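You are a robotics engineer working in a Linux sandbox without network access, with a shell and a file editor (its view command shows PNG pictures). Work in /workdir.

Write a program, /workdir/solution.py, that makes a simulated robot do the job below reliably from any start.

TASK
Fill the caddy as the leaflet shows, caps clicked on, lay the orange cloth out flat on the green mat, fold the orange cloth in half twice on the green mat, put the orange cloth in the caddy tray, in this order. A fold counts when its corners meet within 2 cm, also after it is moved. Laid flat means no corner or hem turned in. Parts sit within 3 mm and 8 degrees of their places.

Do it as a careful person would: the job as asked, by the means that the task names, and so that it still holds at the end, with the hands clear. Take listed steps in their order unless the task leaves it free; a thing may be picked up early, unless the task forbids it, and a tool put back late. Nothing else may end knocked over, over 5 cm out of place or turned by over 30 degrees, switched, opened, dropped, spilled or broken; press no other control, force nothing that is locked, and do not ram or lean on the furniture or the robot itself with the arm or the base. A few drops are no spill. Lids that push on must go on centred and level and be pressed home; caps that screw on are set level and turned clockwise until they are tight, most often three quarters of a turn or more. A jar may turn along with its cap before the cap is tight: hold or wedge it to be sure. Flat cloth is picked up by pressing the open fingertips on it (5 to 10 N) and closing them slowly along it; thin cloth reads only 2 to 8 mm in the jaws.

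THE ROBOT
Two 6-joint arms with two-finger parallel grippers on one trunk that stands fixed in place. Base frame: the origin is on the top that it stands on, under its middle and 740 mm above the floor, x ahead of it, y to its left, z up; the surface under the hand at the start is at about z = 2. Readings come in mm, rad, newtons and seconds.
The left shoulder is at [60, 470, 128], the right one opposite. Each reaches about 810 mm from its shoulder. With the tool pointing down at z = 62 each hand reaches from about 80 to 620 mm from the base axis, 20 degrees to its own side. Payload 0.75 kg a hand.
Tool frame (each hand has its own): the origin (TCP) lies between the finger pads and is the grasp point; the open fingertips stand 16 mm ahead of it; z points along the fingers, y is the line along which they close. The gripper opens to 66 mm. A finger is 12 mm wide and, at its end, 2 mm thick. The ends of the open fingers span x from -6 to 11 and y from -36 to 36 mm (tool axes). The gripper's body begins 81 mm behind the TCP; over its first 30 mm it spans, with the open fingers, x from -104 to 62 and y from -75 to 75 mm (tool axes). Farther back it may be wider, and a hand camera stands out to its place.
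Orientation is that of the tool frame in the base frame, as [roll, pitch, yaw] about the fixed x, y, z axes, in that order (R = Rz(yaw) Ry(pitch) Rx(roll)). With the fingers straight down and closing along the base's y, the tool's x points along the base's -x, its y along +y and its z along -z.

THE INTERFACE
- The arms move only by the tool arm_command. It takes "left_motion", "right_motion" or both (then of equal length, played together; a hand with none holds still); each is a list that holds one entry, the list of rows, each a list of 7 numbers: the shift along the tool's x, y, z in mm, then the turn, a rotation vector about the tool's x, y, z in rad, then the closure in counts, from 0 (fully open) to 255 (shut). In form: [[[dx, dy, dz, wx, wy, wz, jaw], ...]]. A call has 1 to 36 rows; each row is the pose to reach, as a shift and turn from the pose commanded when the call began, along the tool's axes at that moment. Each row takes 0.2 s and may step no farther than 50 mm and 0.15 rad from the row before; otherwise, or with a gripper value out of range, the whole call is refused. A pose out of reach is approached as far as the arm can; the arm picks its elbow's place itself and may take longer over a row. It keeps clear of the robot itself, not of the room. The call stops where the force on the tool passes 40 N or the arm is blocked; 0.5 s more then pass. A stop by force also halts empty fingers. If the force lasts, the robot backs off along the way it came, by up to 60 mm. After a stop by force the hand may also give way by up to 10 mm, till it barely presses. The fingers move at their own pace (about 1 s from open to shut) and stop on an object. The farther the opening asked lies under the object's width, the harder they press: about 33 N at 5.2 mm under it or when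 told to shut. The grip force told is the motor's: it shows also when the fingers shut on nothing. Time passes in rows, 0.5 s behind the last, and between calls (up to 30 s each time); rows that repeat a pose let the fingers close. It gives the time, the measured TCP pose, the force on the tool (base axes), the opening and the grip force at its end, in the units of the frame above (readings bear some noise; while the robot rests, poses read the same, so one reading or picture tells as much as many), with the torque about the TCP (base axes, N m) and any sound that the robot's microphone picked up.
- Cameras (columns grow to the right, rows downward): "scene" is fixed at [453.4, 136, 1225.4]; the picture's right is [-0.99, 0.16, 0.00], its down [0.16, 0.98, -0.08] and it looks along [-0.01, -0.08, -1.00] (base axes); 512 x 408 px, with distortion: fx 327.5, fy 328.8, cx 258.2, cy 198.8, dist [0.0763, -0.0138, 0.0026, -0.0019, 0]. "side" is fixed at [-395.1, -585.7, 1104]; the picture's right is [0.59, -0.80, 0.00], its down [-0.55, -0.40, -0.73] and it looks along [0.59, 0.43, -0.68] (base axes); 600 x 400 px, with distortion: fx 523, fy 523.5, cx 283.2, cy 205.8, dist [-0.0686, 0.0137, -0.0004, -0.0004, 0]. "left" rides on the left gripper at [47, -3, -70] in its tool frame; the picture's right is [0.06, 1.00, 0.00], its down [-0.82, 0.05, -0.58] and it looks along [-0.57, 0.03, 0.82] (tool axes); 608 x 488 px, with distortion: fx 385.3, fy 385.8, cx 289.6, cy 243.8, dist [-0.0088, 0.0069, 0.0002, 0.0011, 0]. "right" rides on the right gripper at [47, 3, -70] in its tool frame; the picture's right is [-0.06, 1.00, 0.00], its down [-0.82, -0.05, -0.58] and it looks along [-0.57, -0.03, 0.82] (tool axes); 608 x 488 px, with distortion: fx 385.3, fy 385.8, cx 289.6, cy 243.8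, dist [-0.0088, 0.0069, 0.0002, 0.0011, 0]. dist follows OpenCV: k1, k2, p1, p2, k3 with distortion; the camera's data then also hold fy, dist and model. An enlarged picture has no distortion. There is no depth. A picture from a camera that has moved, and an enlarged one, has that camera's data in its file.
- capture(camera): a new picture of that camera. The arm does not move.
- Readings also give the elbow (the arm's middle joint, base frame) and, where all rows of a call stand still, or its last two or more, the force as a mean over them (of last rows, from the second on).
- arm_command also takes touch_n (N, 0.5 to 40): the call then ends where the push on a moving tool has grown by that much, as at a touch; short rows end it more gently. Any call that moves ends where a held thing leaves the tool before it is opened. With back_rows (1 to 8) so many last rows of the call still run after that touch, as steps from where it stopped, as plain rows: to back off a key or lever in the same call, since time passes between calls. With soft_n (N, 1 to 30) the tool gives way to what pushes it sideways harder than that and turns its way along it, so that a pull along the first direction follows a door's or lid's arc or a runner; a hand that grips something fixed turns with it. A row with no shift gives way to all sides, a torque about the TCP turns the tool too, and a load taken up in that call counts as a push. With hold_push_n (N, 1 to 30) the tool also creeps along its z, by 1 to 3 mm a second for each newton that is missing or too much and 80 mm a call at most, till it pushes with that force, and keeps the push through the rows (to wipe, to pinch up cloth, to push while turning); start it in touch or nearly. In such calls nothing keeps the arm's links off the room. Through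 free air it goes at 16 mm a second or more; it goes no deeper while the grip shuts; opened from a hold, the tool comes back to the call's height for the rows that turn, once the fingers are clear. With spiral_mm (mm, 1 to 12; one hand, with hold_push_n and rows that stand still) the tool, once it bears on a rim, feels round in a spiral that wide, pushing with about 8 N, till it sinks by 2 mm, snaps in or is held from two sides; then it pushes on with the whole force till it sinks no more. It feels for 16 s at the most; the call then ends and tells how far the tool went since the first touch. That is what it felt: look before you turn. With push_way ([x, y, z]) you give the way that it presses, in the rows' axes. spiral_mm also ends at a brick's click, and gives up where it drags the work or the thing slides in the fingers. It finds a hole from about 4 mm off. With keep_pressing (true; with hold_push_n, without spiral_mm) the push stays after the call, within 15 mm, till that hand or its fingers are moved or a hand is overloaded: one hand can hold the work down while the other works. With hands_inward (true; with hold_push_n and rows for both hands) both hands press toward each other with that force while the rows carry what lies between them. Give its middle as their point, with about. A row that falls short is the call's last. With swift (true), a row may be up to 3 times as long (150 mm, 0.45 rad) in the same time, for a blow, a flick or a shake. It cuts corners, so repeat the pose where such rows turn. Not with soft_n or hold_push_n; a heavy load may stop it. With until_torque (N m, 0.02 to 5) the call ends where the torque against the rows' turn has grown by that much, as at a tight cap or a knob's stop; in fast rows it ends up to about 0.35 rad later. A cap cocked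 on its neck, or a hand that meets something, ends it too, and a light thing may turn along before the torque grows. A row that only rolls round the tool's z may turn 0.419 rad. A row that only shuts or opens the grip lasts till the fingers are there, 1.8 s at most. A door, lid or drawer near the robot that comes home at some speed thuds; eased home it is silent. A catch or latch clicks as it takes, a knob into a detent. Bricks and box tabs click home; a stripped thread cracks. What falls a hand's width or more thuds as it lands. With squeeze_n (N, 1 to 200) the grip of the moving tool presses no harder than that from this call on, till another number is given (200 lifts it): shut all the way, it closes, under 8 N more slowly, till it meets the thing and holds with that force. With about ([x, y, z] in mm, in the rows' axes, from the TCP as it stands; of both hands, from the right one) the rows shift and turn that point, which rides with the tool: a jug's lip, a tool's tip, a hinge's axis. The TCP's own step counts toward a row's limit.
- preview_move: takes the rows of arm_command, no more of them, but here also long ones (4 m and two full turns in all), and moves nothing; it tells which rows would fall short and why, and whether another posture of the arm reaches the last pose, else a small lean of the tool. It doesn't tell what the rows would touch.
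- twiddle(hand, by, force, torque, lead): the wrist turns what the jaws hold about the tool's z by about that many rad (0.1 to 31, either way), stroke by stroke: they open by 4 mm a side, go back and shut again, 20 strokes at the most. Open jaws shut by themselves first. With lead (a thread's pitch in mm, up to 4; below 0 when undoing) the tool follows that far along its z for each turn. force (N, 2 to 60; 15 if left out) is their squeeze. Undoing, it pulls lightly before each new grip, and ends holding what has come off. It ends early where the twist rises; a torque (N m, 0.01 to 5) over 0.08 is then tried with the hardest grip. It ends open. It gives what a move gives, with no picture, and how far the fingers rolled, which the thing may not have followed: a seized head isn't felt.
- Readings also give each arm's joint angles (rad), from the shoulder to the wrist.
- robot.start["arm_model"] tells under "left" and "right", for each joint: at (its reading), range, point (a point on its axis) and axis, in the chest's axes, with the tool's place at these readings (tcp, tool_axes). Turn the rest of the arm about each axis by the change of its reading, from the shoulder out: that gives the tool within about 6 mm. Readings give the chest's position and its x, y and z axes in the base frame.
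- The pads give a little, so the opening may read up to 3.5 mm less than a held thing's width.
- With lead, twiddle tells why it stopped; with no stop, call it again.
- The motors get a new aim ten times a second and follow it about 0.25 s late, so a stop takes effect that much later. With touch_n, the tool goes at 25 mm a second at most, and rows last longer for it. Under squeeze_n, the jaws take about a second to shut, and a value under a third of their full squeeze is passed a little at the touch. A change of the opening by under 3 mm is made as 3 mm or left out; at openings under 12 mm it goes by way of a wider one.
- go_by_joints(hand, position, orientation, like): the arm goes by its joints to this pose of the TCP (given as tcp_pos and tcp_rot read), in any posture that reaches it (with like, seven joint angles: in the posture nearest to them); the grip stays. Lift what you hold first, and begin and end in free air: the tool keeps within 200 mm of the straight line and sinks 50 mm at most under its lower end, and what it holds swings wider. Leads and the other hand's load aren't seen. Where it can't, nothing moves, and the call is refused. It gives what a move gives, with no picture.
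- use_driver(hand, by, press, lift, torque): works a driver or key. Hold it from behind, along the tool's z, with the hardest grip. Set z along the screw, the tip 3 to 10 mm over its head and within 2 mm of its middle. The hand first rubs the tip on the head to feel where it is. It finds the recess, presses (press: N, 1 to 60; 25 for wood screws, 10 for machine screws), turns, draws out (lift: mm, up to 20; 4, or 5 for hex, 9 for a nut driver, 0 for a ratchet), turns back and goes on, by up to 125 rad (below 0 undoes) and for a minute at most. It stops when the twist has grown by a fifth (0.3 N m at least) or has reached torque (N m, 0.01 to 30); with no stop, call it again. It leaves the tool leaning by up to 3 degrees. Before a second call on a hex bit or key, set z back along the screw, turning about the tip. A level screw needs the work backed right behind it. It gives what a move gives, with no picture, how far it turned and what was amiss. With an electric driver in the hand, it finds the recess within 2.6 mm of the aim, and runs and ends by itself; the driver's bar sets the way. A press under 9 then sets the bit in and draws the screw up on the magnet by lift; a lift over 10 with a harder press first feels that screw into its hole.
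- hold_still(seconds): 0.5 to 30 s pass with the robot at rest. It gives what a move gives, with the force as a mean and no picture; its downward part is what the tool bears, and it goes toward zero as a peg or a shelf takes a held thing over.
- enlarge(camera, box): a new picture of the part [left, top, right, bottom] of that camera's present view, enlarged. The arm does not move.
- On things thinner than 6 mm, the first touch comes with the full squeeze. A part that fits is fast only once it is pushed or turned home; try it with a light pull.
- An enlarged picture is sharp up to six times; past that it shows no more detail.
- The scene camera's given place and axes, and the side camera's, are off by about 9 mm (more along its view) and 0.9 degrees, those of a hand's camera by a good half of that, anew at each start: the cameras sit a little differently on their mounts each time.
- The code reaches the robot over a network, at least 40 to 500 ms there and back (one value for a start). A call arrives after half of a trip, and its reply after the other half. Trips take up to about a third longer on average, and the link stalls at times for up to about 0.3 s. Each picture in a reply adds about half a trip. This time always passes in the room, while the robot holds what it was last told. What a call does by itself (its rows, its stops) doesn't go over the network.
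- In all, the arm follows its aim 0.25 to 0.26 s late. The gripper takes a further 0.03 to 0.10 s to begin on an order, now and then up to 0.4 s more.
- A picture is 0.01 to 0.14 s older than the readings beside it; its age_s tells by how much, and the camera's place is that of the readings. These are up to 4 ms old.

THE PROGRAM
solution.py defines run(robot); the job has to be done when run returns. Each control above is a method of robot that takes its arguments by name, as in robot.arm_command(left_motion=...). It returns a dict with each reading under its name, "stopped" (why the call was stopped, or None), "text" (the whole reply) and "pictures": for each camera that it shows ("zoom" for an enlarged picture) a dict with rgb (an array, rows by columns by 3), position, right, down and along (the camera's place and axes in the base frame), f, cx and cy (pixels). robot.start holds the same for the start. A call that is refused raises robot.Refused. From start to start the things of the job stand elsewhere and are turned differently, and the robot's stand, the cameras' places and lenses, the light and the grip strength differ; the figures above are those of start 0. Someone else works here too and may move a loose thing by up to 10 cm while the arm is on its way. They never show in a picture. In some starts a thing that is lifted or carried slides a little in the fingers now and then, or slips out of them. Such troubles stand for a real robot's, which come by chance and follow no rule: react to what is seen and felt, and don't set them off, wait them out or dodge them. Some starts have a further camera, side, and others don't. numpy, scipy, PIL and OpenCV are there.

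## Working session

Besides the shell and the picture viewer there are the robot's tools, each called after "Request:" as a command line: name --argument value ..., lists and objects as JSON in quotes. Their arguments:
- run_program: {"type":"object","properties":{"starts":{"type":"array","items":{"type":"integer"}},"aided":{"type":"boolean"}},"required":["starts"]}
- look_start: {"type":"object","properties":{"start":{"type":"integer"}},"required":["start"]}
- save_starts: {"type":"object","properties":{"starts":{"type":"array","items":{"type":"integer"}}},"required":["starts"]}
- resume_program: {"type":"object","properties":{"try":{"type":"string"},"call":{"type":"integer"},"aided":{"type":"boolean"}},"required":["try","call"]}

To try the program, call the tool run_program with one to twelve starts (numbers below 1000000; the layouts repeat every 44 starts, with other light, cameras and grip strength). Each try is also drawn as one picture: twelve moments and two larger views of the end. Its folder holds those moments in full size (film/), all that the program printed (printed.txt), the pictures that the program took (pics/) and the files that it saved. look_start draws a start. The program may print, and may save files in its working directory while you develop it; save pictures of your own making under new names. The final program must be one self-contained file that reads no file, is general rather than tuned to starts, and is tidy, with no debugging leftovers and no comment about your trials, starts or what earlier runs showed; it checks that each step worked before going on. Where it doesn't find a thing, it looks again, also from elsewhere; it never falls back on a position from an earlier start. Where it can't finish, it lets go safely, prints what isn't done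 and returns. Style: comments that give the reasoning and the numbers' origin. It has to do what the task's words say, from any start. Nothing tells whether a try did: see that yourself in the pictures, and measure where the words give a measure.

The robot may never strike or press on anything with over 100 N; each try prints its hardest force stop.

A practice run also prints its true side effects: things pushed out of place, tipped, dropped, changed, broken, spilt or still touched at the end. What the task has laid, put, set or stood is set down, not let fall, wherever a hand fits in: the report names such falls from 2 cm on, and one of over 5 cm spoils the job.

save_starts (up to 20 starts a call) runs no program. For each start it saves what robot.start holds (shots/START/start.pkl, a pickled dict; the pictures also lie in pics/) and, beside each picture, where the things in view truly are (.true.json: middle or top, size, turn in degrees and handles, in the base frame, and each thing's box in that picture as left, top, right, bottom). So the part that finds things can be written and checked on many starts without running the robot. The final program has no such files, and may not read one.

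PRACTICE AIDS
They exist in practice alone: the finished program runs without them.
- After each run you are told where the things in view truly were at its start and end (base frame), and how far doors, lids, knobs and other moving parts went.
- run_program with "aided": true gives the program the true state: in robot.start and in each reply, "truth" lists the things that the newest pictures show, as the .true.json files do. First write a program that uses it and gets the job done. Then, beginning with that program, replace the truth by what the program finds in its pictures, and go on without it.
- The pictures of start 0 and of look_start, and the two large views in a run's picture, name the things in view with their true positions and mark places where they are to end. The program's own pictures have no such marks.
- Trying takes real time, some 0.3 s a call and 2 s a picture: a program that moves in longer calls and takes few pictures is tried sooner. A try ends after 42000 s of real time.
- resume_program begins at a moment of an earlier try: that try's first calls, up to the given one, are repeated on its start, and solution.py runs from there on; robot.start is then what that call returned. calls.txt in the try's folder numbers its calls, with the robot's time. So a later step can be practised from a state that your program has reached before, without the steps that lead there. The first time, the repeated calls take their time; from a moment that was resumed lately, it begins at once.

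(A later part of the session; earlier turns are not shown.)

View /workdir/v/a.png

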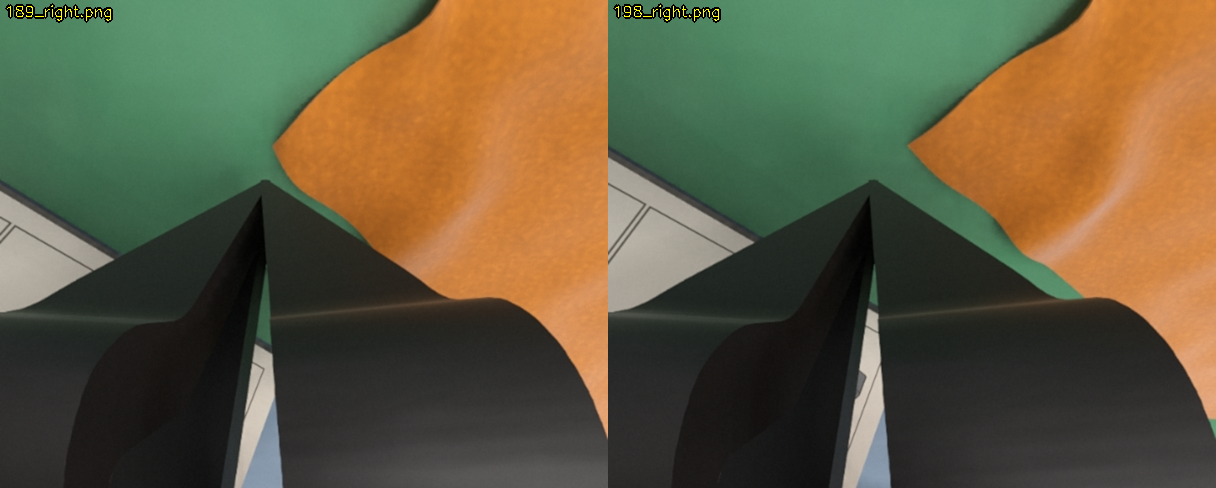

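```bash
cd /workdir; cat src/b_sight.py
```

```text
# ---------------------------------------------------------------------------
# Seeing: colours, the mat and the caddy as landmarks, and the arms' calibration on them.
# ---------------------------------------------------------------------------

# Sizes as measured in pictures.  The caddy's own x runs from its tray to its row of wells.
MAT_HALF, MAT_TOP = np.array([175.0, 210.0]), 2.0
MAT_COLOUR = np.array([0.59, 1.0, 0.74])
CADDY_HALF, CADDY_TOP, CADDY_FLOOR = np.array([131.0, 100.0]), 24.0, 4.0
TRAY_MIDDLE, TRAY_HALF = np.array([-31.0, 0.0, CADDY_FLOOR]), 96.0
WELLS = {1: (96.0, 68.0, 15.6), 2: (96.0, 14.0, 19.6), 3: (96.0, -34.0, 7.6), 4: (96.0, -72.0, 9.6)}
# The corner of each open fingertip that is nearest to the camera, in the tool's axes.
TIP_CORNERS = np.array([[8.0, -33.3, 16.0], [8.0, 33.3, 16.0]])
BRIGHTER, LESS_GREEN, LESS_SLATE = range(3)


def hsv(rgb):
    """Hue in degrees, saturation from 0 to 1 and value from 0 to 255, with the grain smoothed."""
    planes = cv2.cvtColor(cv2.GaussianBlur(rgb.astype(np.float32), (0, 0), 0.7), cv2.COLOR_RGB2HSV)
    return planes[..., 0], planes[..., 1], planes[..., 2]


def orange(rgb):
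    hue, saturation, value = hsv(rgb)
    return (hue > 14) & (hue < 42) & (saturation > 0.45) & (value > 22)


def green(rgb):
    hue, saturation, value = hsv(rgb)
    return (hue > 105) & (hue < 168) & (saturation > 0.24) & (value > 45)


def white_balance(rgb):
    """Gains for red, green and blue that take a camera's colour cast out; None if it doesn't show the mat.

    None of them is under 1, so that what is overexposed stays white.
    """
    mat = rgb[~grown(~green(rgb), 3)]
    if len(mat) < 1500:
        return None
    gains = MAT_COLOUR / np.median(mat, 0)
    return gains / gains.min()


def foreign(rgb):
    """Whatever is bright but neither the mat's green nor the blue of table and caddy."""
    hue, saturation, value = hsv(rgb)
    odd = (value > 75) & ((hue < 100) | (hue > 250) | (saturation < 0.09))
    return cv2.morphologyEx(odd.astype(np.uint8), cv2.MORPH_OPEN, np.ones((3, 3))) > 0


def grown(mask, pixels):
    return cv2.dilate(mask.astype(np.uint8), np.ones((2 * pixels + 1,) * 2, np.uint8)) > 0


def robot_mask(rgb):
    """The robot's fingers and links: near black, and reaching in from the picture's border."""
    smooth = cv2.GaussianBlur(rgb.astype(np.float32), (0, 0), 1.0)
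    dark = (smooth.max(2) < 62) & (np.abs(smooth[..., 2] - smooth[..., 0]) < 12)
    labels = cv2.connectedComponents(cv2.morphologyEx(dark.astype(np.uint8), cv2.MORPH_OPEN, np.ones((7, 7))))[1]
    border = np.r_[labels[0], labels[-1], labels[:, 0], labels[:, -1]]
    return np.isin(labels, border[border > 0])


def straight_edge(first, last, outward, cue):
    """Rows of point, direction, outward normal and cue, one for every 6 mm of an edge."""
    first, last = np.array(first, float), np.array(last, float)
    count = int(length(last - first) / 6)
    points = first + (last - first) * ((np.arange(count) + 0.5) / count)[:, None]
    return np.c_[points, np.tile(np.r_[unit(last - first), outward, cue], (count, 1))]


def round_edge(centre, radius, cue, count=28):
    outward = np.array([level(angle) for angle in np.linspace(0, 2 * np.pi, count, endpoint=False)])
    return np.c_[centre + radius * outward, np.cross(Z, outward), outward, np.full(len(outward), cue)]


def sides(centre, half, inset):
    """A rectangle's sides, less its rounded corners, as (first, last, outward)."""
    for out, along in ((X, Y), (-X, Y), (Y, X), (-Y, X)):
        middle = centre + out * (np.abs(out[:2]) @ half)
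        reach = along * (along[:2] @ half - inset)
        yield middle - reach, middle + reach, out


class Landmark:
    """A thing of known shape that lies on the table at place = (x, y, turn)."""

    def __init__(self, place):
        self.place = np.array(place, float)
        self.loose = 0.2

    @property
    def spread(self):
        """How far its true place may be from `place`."""
        return self.loose * np.array([1, 1, 1 / 200])

    @property
    def axes(self):
        return turn(Z * self.place[2])

    def world(self, points, place=None):
        place = self.place if place is None else place
        return np.asarray(points, float) @ turn(Z * place[2]).T + at_height(place, 0)

    def world_edges(self, rows, place=None):
        return np.c_[self.world(rows[:, :3], place), rows[:, 3:6] @ self.axes.T, rows[:, 6:9] @ self.axes.T, rows[:, 9]]

    def own(self, points):
        return (np.asarray(points, float) - at_height(self.place, 0)) @ self.axes

    @staticmethod
    def outline(eye, half, top, cue):
        """Seen from outside, a side's outline is its foot; from inside, its top."""
        edges = []
        for first, last, out in sides(np.zeros(3), half, 12):
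            rise = Z * top * ((eye - first) @ out < 0)
            edges.append(straight_edge(first + rise, last + rise, out, cue))
        return edges


class Mat(Landmark):
    def __init__(self, place, caddy):
        super().__init__(place)
        self.caddy = caddy

    def edges(self, eye):
        rows = np.vstack(self.outline(self.own(eye), MAT_HALF, MAT_TOP, LESS_GREEN))
        # The caddy hides an edge whose line of sight passes below its top.
        points = self.world(rows[:, :3])
        passing = self.caddy.own(points + (eye - points) * CADDY_TOP / eye[2])
        return rows[np.any(np.abs(passing[:, :2]) > CADDY_HALF + 3 + self.loose, 1)]


class Caddy(Landmark):
    def __init__(self, place):
        super().__init__(place)
        self.empty, self.stale = set(WELLS), False

    def well(self, number):
        return self.world(at_height(WELLS[number], CADDY_TOP))

    def edges(self, eye):
        eye = self.own(eye)
        # The side next to the mat is left out: the mat's far stronger edge would be taken for it.
        edges = self.outline(eye, CADDY_HALF, CADDY_TOP, LESS_SLATE)[:3]
        edges += [round_edge(at_height(WELLS[n], CADDY_TOP), WELLS[n][2], BRIGHTER) for n in sorted(self.empty)]
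        # A rim of the tray shows only against its own wall, which lies in shade.
        edges += [straight_edge(first, last, out, BRIGHTER)
                  for first, last, out in sides(at_height(TRAY_MIDDLE, CADDY_TOP), np.full(2, TRAY_HALF), 6)
                  if (eye - first) @ out < -17]
        return np.vstack(edges)[:0 if self.stale else None]


def cue_images(rgb):
    """One image for each kind of edge, each rising outward across such an edge by about 0.3."""
    r, g, b = np.moveaxis(cv2.GaussianBlur(rgb.astype(np.float32), (0, 0), 1.0), 2, 0)
    return np.array([(r + g + b) / 330, (b - g) / 60, (2 * g - r - b) / 60])


def edge_normals(camera, rows):
    pixels = camera.project(rows[:, :3])
    along = unit(camera.project(rows[:, :3] + 0.5 * rows[:, 3:6]) - pixels)
    normals = along[:, ::-1] * [-1, 1]
    outward = camera.project(rows[:, :3] + 0.5 * rows[:, 6:9]) - pixels
    return pixels, normals * np.sign((outward * normals).sum(1))[:, None]


def find_edges(camera, cues, hidden, rows, reach):
    """For each edge row the steepest rise of its cue within `reach` pixels across it."""
    pixels, normals = edge_normals(camera, rows)
    steps = np.arange(-reach - 1, reach + 1.01, 0.5)
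    spots = pixels[:, None] + steps[:, None] * normals[:, None]
    profiles = np.choose(rows[:, 9:10].astype(int), [sample(cue, spots) for cue in cues])
    covered = sample(hidden.astype(np.uint8), spots, 0)[:, 1:-1] > 0
    rises, steps = (profiles[:, 2:] - profiles[:, :-2]) * ~covered, steps[1:-1]
    best = np.argmax(np.sqrt(np.maximum(rises, 0)) * (1 - 0.5 * (steps / reach) ** 2), 1).clip(1, len(steps) - 2)
    before, peak, after = (rises[np.arange(len(best)), best + k] for k in (-1, 0, 1))
    shift = steps[best] + 0.5 * np.clip(0.5 * (before - after) / np.minimum(before - 2 * peak + after, -1e-6), -1, 1)
    shown = camera.sees(rows[:, :3]) & ~covered[:, len(steps) // 2]
    return shown, shown & (peak > 0.015) & (np.abs(shift) < reach - 0.5), pixels + shift[:, None] * normals, normals


def best_turn(camera, cues, hidden, rows, span):
    """The turn of the camera, up to `span` about each axis, that lays the edges best on the picture."""
    slopes = np.array([[cv2.GaussianBlur(cv2.Sobel(cue, cv2.CV_32F, *d) * ~hidden, (0, 0), 3.0)
                        for d in ((1, 0), (0, 1))] for cue in cues])
    rows = rows[camera.sees(rows[:, :3], -60)][::2]
    if len(rows) == 0:
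        return np.zeros(3)
    normals = edge_normals(camera, rows)[1]
    pans = np.arange(-span, span + 1e-6, 0.013)
    turns = np.array([(a, b, c) for a in pans for b in pans for c in np.arange(-span, span + 1e-6, 0.035)])
    turns[:, 2] -= turns[:, 2].mean()
    turned = np.einsum("tij,pi->tpj", Rotation.from_rotvec(turns).as_matrix(),
                       (rows[:, :3] - camera.position) @ camera.axes)
    pixels = camera.placed(np.zeros(3), np.eye(3)).project(turned).round().astype(int)
    inside = np.all((pixels >= 0) & (pixels < hidden.shape[::-1]), -1)
    column, row = np.moveaxis(pixels * inside[..., None], -1, 0)
    cue = rows[:, 9].astype(int)
    rise = slopes[cue, 0, row, column] * normals[:, 0] + slopes[cue, 1, row, column] * normals[:, 1]
    return camera.axes @ turns[np.argmax((rise.clip(-0.15, 0.15) * inside).sum(1))]


def slopes(function, values, steps):
    """The function's derivatives by each of its values, as columns."""
    base = function(values)
    return np.array([(function(values + step * one) - base) / step for one, step in zip(np.eye(len(values)), steps)]).T


class Sighting:
    """A picture laid on the landmarks' edges, and what that tells of the camera's pose and their places.

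    The camera may be turned by `span` and shifted by `slack` from where it is thought to be.
    """

    def __init__(self, camera, landmarks, span, slack, covered=False):
        cues = cue_images(camera.rgb)
        hidden = grown(robot_mask(camera.rgb) | orange(camera.rgb) | covered, 5) | grown(foreign(camera.rgb), 3)
        own = [mark.edges(camera.position) for mark in landmarks]
        spread = np.r_[[slack] * 3, [span + 0.01] * 3, np.ravel([mark.spread for mark in landmarks])]

        def edges(change):
            return np.vstack([mark.world_edges(rows, mark.place + shift)
                              for mark, rows, shift in zip(landmarks, own, change[6:].reshape(-1, 3))])

        def misses(change):
            return ((camera.nudged(change).project(edges(change)[found, :3]) - pixels[found]) * normals[found]).sum(1)

        change = np.zeros(len(spread))
        if span > 0.015:
            change[3:6] = best_turn(camera, cues, hidden, edges(change), span)
        for reach in (14, 10, 7, 4, 3) if span > 0.015 else (7, 4, 3):
            shown, found, pixels, normals = find_edges(camera.nudged(change), cues, hidden, edges(change), reach)
            # The weak pull toward what was expected settles whatever few edges leave open.
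            change = least_squares(lambda c: np.r_[misses(c), c / spread], change, loss="soft_l1",
                                   f_scale=reach / 6, x_scale=spread).x
        found[found] = np.abs(misses(change)) < 1.0
        self.camera, self.change = camera.nudged(change), change
        self.places = np.ravel([mark.place for mark in landmarks]) + change[6:]
        self.count, self.share = found.sum(), found.sum() / max(1, shown.sum())
        self.good = self.count >= 50 and self.share >= 0.7
        self.debug = (edges(change), shown, found, pixels)
        if self.good:
            # The matches are boiled down to a few equations.  Neighbours err together, so each
            # counts as good to a pixel; and the arm's model fits any one pose to 0.3 mm and 1 mrad.
            rows = np.linalg.qr(np.c_[slopes(misses, change, spread * 1e-3), misses(change)], mode="r")[:-1]
            wobble = rows[:, :6] * np.repeat([0.3, 0.001], 3)
            self.equations = np.linalg.solve(np.linalg.cholesky(np.eye(len(rows)) + wobble @ wobble.T), rows)


def find_tips(arm, pictures):
    """The open fingertips' corners in the picture; the brightest of several views hides the room."""
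    image = np.max([cv2.GaussianBlur(rgb[..., 1].astype(np.float32), (0, 0), 0.8) for rgb in pictures], 0)
    lens = arm.lens.placed(*arm.mount)
    tips = []
    for corner, expected in zip(TIP_CORNERS, lens.project(TIP_CORNERS)):
        left, top = expected.round().astype(int) - 65
        window = image[top:top + 130, left:left + 130]
        dark, bright = np.percentile(window, [3, 70])
        labels = cv2.connectedComponents((window < dark + 0.4 * (bright - dark)).astype(np.uint8))[1]
        rows, columns = np.nonzero(labels == np.bincount(labels[-10:].ravel(), minlength=2)[1:].argmax() + 1)
        if len(rows) == 0:
            return None
        best = np.argmax(-np.sign(corner[1]) * columns - rows)
        tips.append([columns[best] + left, rows[best] + top])
    # The tips lie side by side and 66 mm apart, whatever the error of the mount.
    apart = np.diff(lens.on_plane(tips, TIP_CORNERS[0, 2]), axis=0)[0]
    return np.array(tips, float) if abs(apart[0]) < 2 and abs(apart[1] - 66) < 12 else None


def calibrate(arms, landmarks, loose):
    """Fits the arms' errors to all their sightings, and the landmarks' places within `loose` mm."""
    size = len(ERROR_SPREAD)
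    spread = np.r_[np.tile(ERROR_SPREAD, len(arms)), np.tile(loose * np.array([1, 1, 1 / 600]), len(landmarks))]
    expected = np.r_[np.zeros(size * len(arms)), np.ravel([mark.place for mark in landmarks])]
    for _ in range(6):
        places = np.ravel([mark.place for mark in landmarks])
        values = np.r_[np.ravel([arm.errors for arm in arms]), places]
        matrix, misses = [np.diag(1 / spread)], [(values - expected) / spread]
        for k, arm in enumerate(arms):
            for q, seen in arm.sightings:
                position, axes = arm.eye(arm.truly(q))
                miss = seen.equations @ np.r_[position - seen.camera.position, turn_of(axes @ seen.camera.axes.T),
                                              places - seen.places, 1]
                rows = np.zeros((len(miss), len(values)))
                rows[:, k * size:(k + 1) * size] = seen.equations[:, :6] @ arm.eye_slopes(q)
                rows[:, -len(places):] = seen.equations[:, 6:-1]
                # A picture that disagrees with the others has locked on wrong edges: it counts less.
                weight = 1 / np.sqrt(1 + miss @ miss / 30)
                matrix.append(weight * rows)
                misses.append(weight * miss)
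            if arm.tips is not None:
                def tip_misses(errors):
                    return (arm.lens.placed(*arm.true_mount(errors)).project(TIP_CORNERS) - arm.tips).ravel() / 2

                rows = np.zeros((4, len(values)))
                rows[:, k * size:(k + 1) * size] = slopes(tip_misses, arm.errors, ERROR_SPREAD * 1e-3)
                matrix.append(rows)
                misses.append(tip_misses(arm.errors))
        values = values - spread * np.linalg.lstsq(np.vstack(matrix) * spread, np.concatenate(misses), rcond=None)[0]
        for k, arm in enumerate(arms):
            arm.errors = values[k * size:(k + 1) * size]
        for mark, place in zip(landmarks, values[-len(places):].reshape(-1, 3)):
            mark.place = place


def plan_view(camera, image, place, half, cell, z):
    """An image as it lies on the plane at height z around a place; rows go along its x."""
    x, y = (np.arange(-h, h + cell / 2, cell) for h in half)
    points = Landmark(place).world(np.stack(np.broadcast_arrays(x[:, None], y[None], z), -1))
    return sample(image.astype(np.float32), camera.project(points)) * camera.sees(points, 0), points


def find_rectangle(camera, evidence, half, z):
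    """The place on the table where a rectangle of this size covers the most evidence, and its mean."""
    best = (-1.0, None)
    for angle in np.arange(-0.2, 0.201, 0.02):
        view, points = plan_view(camera, evidence, (400, 0, angle), (400, 700), 3.0, z)
        inner = cv2.blur(view, tuple(int(h * 2 / 3) for h in half[::-1]), borderType=cv2.BORDER_CONSTANT)
        cell = np.unravel_index(np.argmax(inner), inner.shape)
        if inner[cell] > best[0]:
            best = (inner[cell], np.r_[points[cell][:2], angle])
    return best


def blue(rgb):
    """The table or the caddy."""
    hue, saturation, value = hsv(rgb)
    return (hue > 185) & (hue < 245) & (saturation > 0.08) & (value > 40)


def find_mat(camera, caddy):
    share, place = find_rectangle(camera, 1.0 * green(camera.rgb) - blue(camera.rgb), MAT_HALF, MAT_TOP)
    return Mat(place, caddy) if share > 0.1 else None


def find_caddy(camera):
    """The caddy is a darker, redder blue than the table."""
    hue, _, value = hsv(camera.rgb)
    bluish = blue(camera.rgb) & ~grown(robot_mask(camera.rgb), 2)
    if bluish.sum() < 500:
        return None
    slate = bluish & (hue > 211) & (value < 0.75 * np.percentile(value[bluish], 85))
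    share, place = find_rectangle(camera, 2.0 * slate - bluish - green(camera.rgb), CADDY_HALF, CADDY_TOP / 2)
    return Caddy(place) if share > 0.3 else None
```

```bash
cd /workdir && cat fs.py | head -30; for r in 051 054 055 056; do echo == $r; python3 kl.py $r all | cut -c1-150 | sed -E 's/ #[0-9]+(\[[^]]*\])( #[0-9]+\[[^]]*\])?/ \1/g'; done
```

```text
# first-trail stats
import sys,glob,re,ast,numpy as np
for r in sys.argv[1:]:
  out=[]
  for f in sorted(glob.glob(f'runs/{r}_start*/out.txt')):
    L=[l.rstrip().split('|') for l in open(f) if l.startswith('K ')]; w=None
    for h,tag,wd,t in L:
        if tag.startswith('shut'): w=eval(wd)[1]
        if tag.startswith('far'):
            C=np.array(ast.literal_eval(t[:t.rindex(']')+1])); m=re.search(r'/(\d+)',tag)
            out.append(f"{f.split('start')[1][:-8]}:{m[1]}(w{w},{np.linalg.norm(C[1]-C[3]):.0f})"); break
  print(r,' '.join(out))
== 051
2  [0.18/0.22] trailc1:4. far7.7c3:25 !a move was stopped: stopped in r [0.12/0.15] trailc1:20. far1.3c3:2 !a hand has no room there #90[0.23/0.
9  [0.17/0.21] trailc1:3. far0.7c3:2.t352/294 apex1.0c0:6.t203/183 [0.93/0.96] SMOOTH [0.97/0.97] SMOOTH [0.97/0.98] SMOOTH #144[0.98/1.
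10  [0.17/0.19] trailc1:2. far0.8c3:7 !a hand has no room there [0.26/0.24] trailc1:45 !the cloth is not where it was [0.26/0.24] trailc1:46 
14  [0.16/0.19] trailc1:7. far1.7c3:3.t327/216 apex1.0c0:12.t222/192 [0.72/0.74] P(c2:3 c1:2).t207/179 [0.94/0.96] SMOOTH [0.98/1.0] SMO
19  [0.16/0.2] trailc1:2. far0.6c3:2.t340/281 apex0.6c0:2.t201/186 [0.94/0.95] SMOOTH [0.97/0.98] SMOOTH [0.98/0.99] FLAT. box [280. 146
22  [0.16/0.2] trailc1:2. far0.7c3:2.t348/291 apex0.3c2:2.t225/199 [0.90/0.91] SMOOTH [0.96/0.97] SMOOTH [0.96/0.97] FLAT. box [281. 143
26  [0.19/0.2] trailc1:20x. far4.9c3:3 !a move was stopped: stopped in r
38  [0.18/0.2] trailc1:7. far0.8c3:3.t331/237 apex0.4c2:2.t210/198 [0.64/0.68] trailc2:3x. far2.7c0:93 !a move was stopped: stopped in r #128[0.
== 054
1  [0.18/0.2] trailc1:3. far1.0/266Tc3:3.t341/226 apex0.5c0:9.t237/201 [0.94/0.95] SMOOTH [0.96/0.98] SMOOTH [0.98/0.99] FLAT. box [281.
2  [0.18/0.22] trailc1:2. !a hand has no room there [0.29/0.33] trailc1:3. far1.1/253Tc3:4.t334/210 apex1.0c2:8.t252/241 [0.42/0.47] trailc1
3  [0.22/0.24] trailc1:2. far0.9/282Tc3:6.t336/240 apex0.4c0:3.t231/209 [0.95/0.96] SMOOTH [0.96/0.98] SMOOTH [0.97/0.98] SMOOTH #142[0.
9  [0.17/0.21] trailc1:4. far1.4/309Tc3:8.t340/271 apex0.5c2:2.t245/226 [0.38/0.4] trailc2:4x. !a hand has no room there [0.27/0.29] trailc2
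10  [0.17/0.19] trailc3:59. !a move was stopped: stopped in r [0.17/0.19] trailc1:43. far0.7/270Tc3:3.t323/241 apex1.4c0:7xx.t235/191 #146[0.87/
14  [0.16/0.19] trailc1:5x. far0.8/306Tc3:4.t339/267 apex0.4c0:6.t228/213 [0.95/0.96] SMOOTH [0.97/0.97] SMOOTH [0.98/0.98] FLAT. box [
22  [0.16/0.2] trailc1:2. !a hand has no room there [0.37/0.39] trailc1:40. far2.2/280Tc3:12x.t308/221 apex0.3c0:3.t225/211 [0.92/0.94] SMOO
23  [0.17/0.2] trailc1:5. far0.8/291Tc3:4.t346/262 apex1.7c0:17.t212/185 [0.88/0.89] trailc0:5. far1.0/347Sc2:9.t351/307 apex1.5c3:4.t242/217 #1
26  [0.19/0.2] trailc1:28. !a hand has no room there [0.33/0.35] trailc1:3. far1.0/256Tc3:2x !a hand has no room there [0.40/0.38] trailc1:4
33  [0.15/0.19] trailc1:3x. far1.4/301Tc3:11.t343/260 apex1.8c0:15.t221/214 [0.94/0.96] SMOOTH [0.97/0.98] FLAT. box [282. 145.] fill 0.946
35  [0.16/0.21] trailc1:4. !a hand has no room there [0.40/0.43] trailc2:4. !a hand has no room there [0.31/0.34] trailc2:3. far4.5/232Tc1:7
38  [0.18/0.2] trailc1:6. far1.2/313Tc3:6.t336/279 apex0.2c0:2.t241/228 [0.94/0.96] SMOOTH [0.97/0.98] SMOOTH [0.97/0.98] SMOOTH #144[0.
== 055
1  [0.18/0.2] trailc1:2. far0.7/313Tc3:2.t347/277 apex0.6c0:11.t225/198 [0.96/0.97] SMOOTH [0.97/0.98] SMOOTH [0.98/0.99] SMOOTH #141[0.
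2  [0.18/0.22] trailc1:4. far0.7/231Sc3:10. !a move was stopped: stopped in r [0.28/0.31] trailc1:40. far1.6/263Tc3:12.t317/235 apex4.9c0:22xx.t
3  [0.22/0.24] trailc1:1. far1.9/306Tc3:2.t343/261 apex0.8c0:3.t230/218 [0.93/0.94] SMOOTH [0.96/0.98] SMOOTH [0.97/0.98] SMOOTH #141[0.
9  [0.17/0.21] trailc1:2x. far1.0/318Tc3:4.t338/282 apex1.2c0:11.t229/207 [0.94/0.95] SMOOTH [0.98/0.98] SMOOTH [0.98/0.99] FLAT. box [
10  [0.17/0.19] trailc3:59. far3.3/257Sc1:12x !a hand has no room there [0.27/0.3] trailc3:46. far1.2/255Tc1:11. !a move was stopped: stopped in
14  [0.16/0.19] trailc1:3. far1.0/257Sc3:20.t312/240 apex1.3c3:2 !a hand has no room there [0.56/0.57] trailc2:5. far0.9/290Tc0:42.t350/260 apex
22  [0.16/0.2] trailc1:2. far3.1/232Tc3:19.t272/209 apex0.4c0:8.t234/207 [0.55/0.58] trailc1:4. far1.1/323Tc3:10.t340/279 apex0.8c0:11.t225/219 
23  [0.17/0.2] trailc1:5. far6.0/269Tc3:35. !a move was stopped: stopped in r [0.28/0.31] trailc0:2. far0.4/335Tc2:3.t342/285 apex1.6c3:16.t229/
26  [0.19/0.2] trailc1:18. !a move was stopped: stopped in r [0.20/0.21] trailc2:19. far5.7/237Tc3:6x !a hand has no room there [0.26/0.28] 
33  [0.15/0.19] trailc1:3. far1.0/304Tc3:14.t334/264 apex2.2c0:24.t222/192 [0.92/0.93] SMOOTH [0.97/0.99] SMOOTH [0.96/0.97] SMOOTH #137
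35  [0.16/0.21] trailc1:3. far1.0/286Tc3:8.t340/246 apex1.2c0:14.t222/209 [0.93/0.95] SMOOTH [0.95/0.97] SMOOTH [0.95/0.98] SMOOTH #140[
38  [0.18/0.2] trailc1:5. far2.4/302Tc3:33.t332/263 apex0.4c0:6 !a hand has no room there [0.46/0.46] trailc0:5. far1.0/349Tc2:2.t351/308 apex6.
== 056
25  [0.16/0.19] trailc1:3. far0.7/305Tc3:3.t332/273 apex3.6c0:5.t236/224 [0.93/0.95] SMOOTH [0.97/0.99] #4
27  [0.16/0.19] trailc1:5. far4.3/222-c3:3 far5.1/224Tc3:3.t218/182 apex8.2c0:22.t190/185 [0.50/0.54] P(c0:7 c
28  [0.16/0.19] trailc1:4. far2.1/304Tc3:16.t318/264 apex1.5c0:14.t229/202 [0.84/0.86] SMOOTH [0.95/0.96] 
30  [0.17/0.19] trailc1:2. far6.7/237Tc3:62.t246/218 apex8.0c0:79.t234/214 [0.42/0.46] trailc0:11. far1.0/344T
31  [0.19/0.21] trailc1:16. far0.7/229Tc3:12.t232/202 apex0.8c3:18 !a hand has no room there
32  [0.16/0.19] trailc1:3. far1.2/254Tc3:9.t314/218 apex1.5c2:5 !a hand has no room there [0.34/0.35] trailc1:
36  [0.14/0.18] trailc1:3. far2.5/300Tc3:28.t323/280 apex0.3c2:3.t252/221 [0.39/0.42] trailc2:5xx. !the cloth 
37  [0.18/0.2] trailc1:4. far5.8/233Tc3:26.t240/212 apex5.6c0:79 !a hand has no room there [0.35/0.37] trailc1:
39  [0.18/0.2] trailc1:3. far6.3/265Tc3:5. !a move was stopped: stopped in r [0.31/0.33] trailc1:40. far1.7/264
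40  [0.18/0.2] trailc1:10. far0.7/203-c3:5 far0.6/206Tc3:3xxx !the pinch missed the cloth [0.29/0.3] trailc1:2. 
41  [0.20/0.22] trailc3:2x. far0.6/264Tc1:2.t315/230 apex2.6c0:8.t225/210 [0.93/0.95] SMOOTH [0.97/0.98] #
42  [0.18/0.23] trailc1:12.
```

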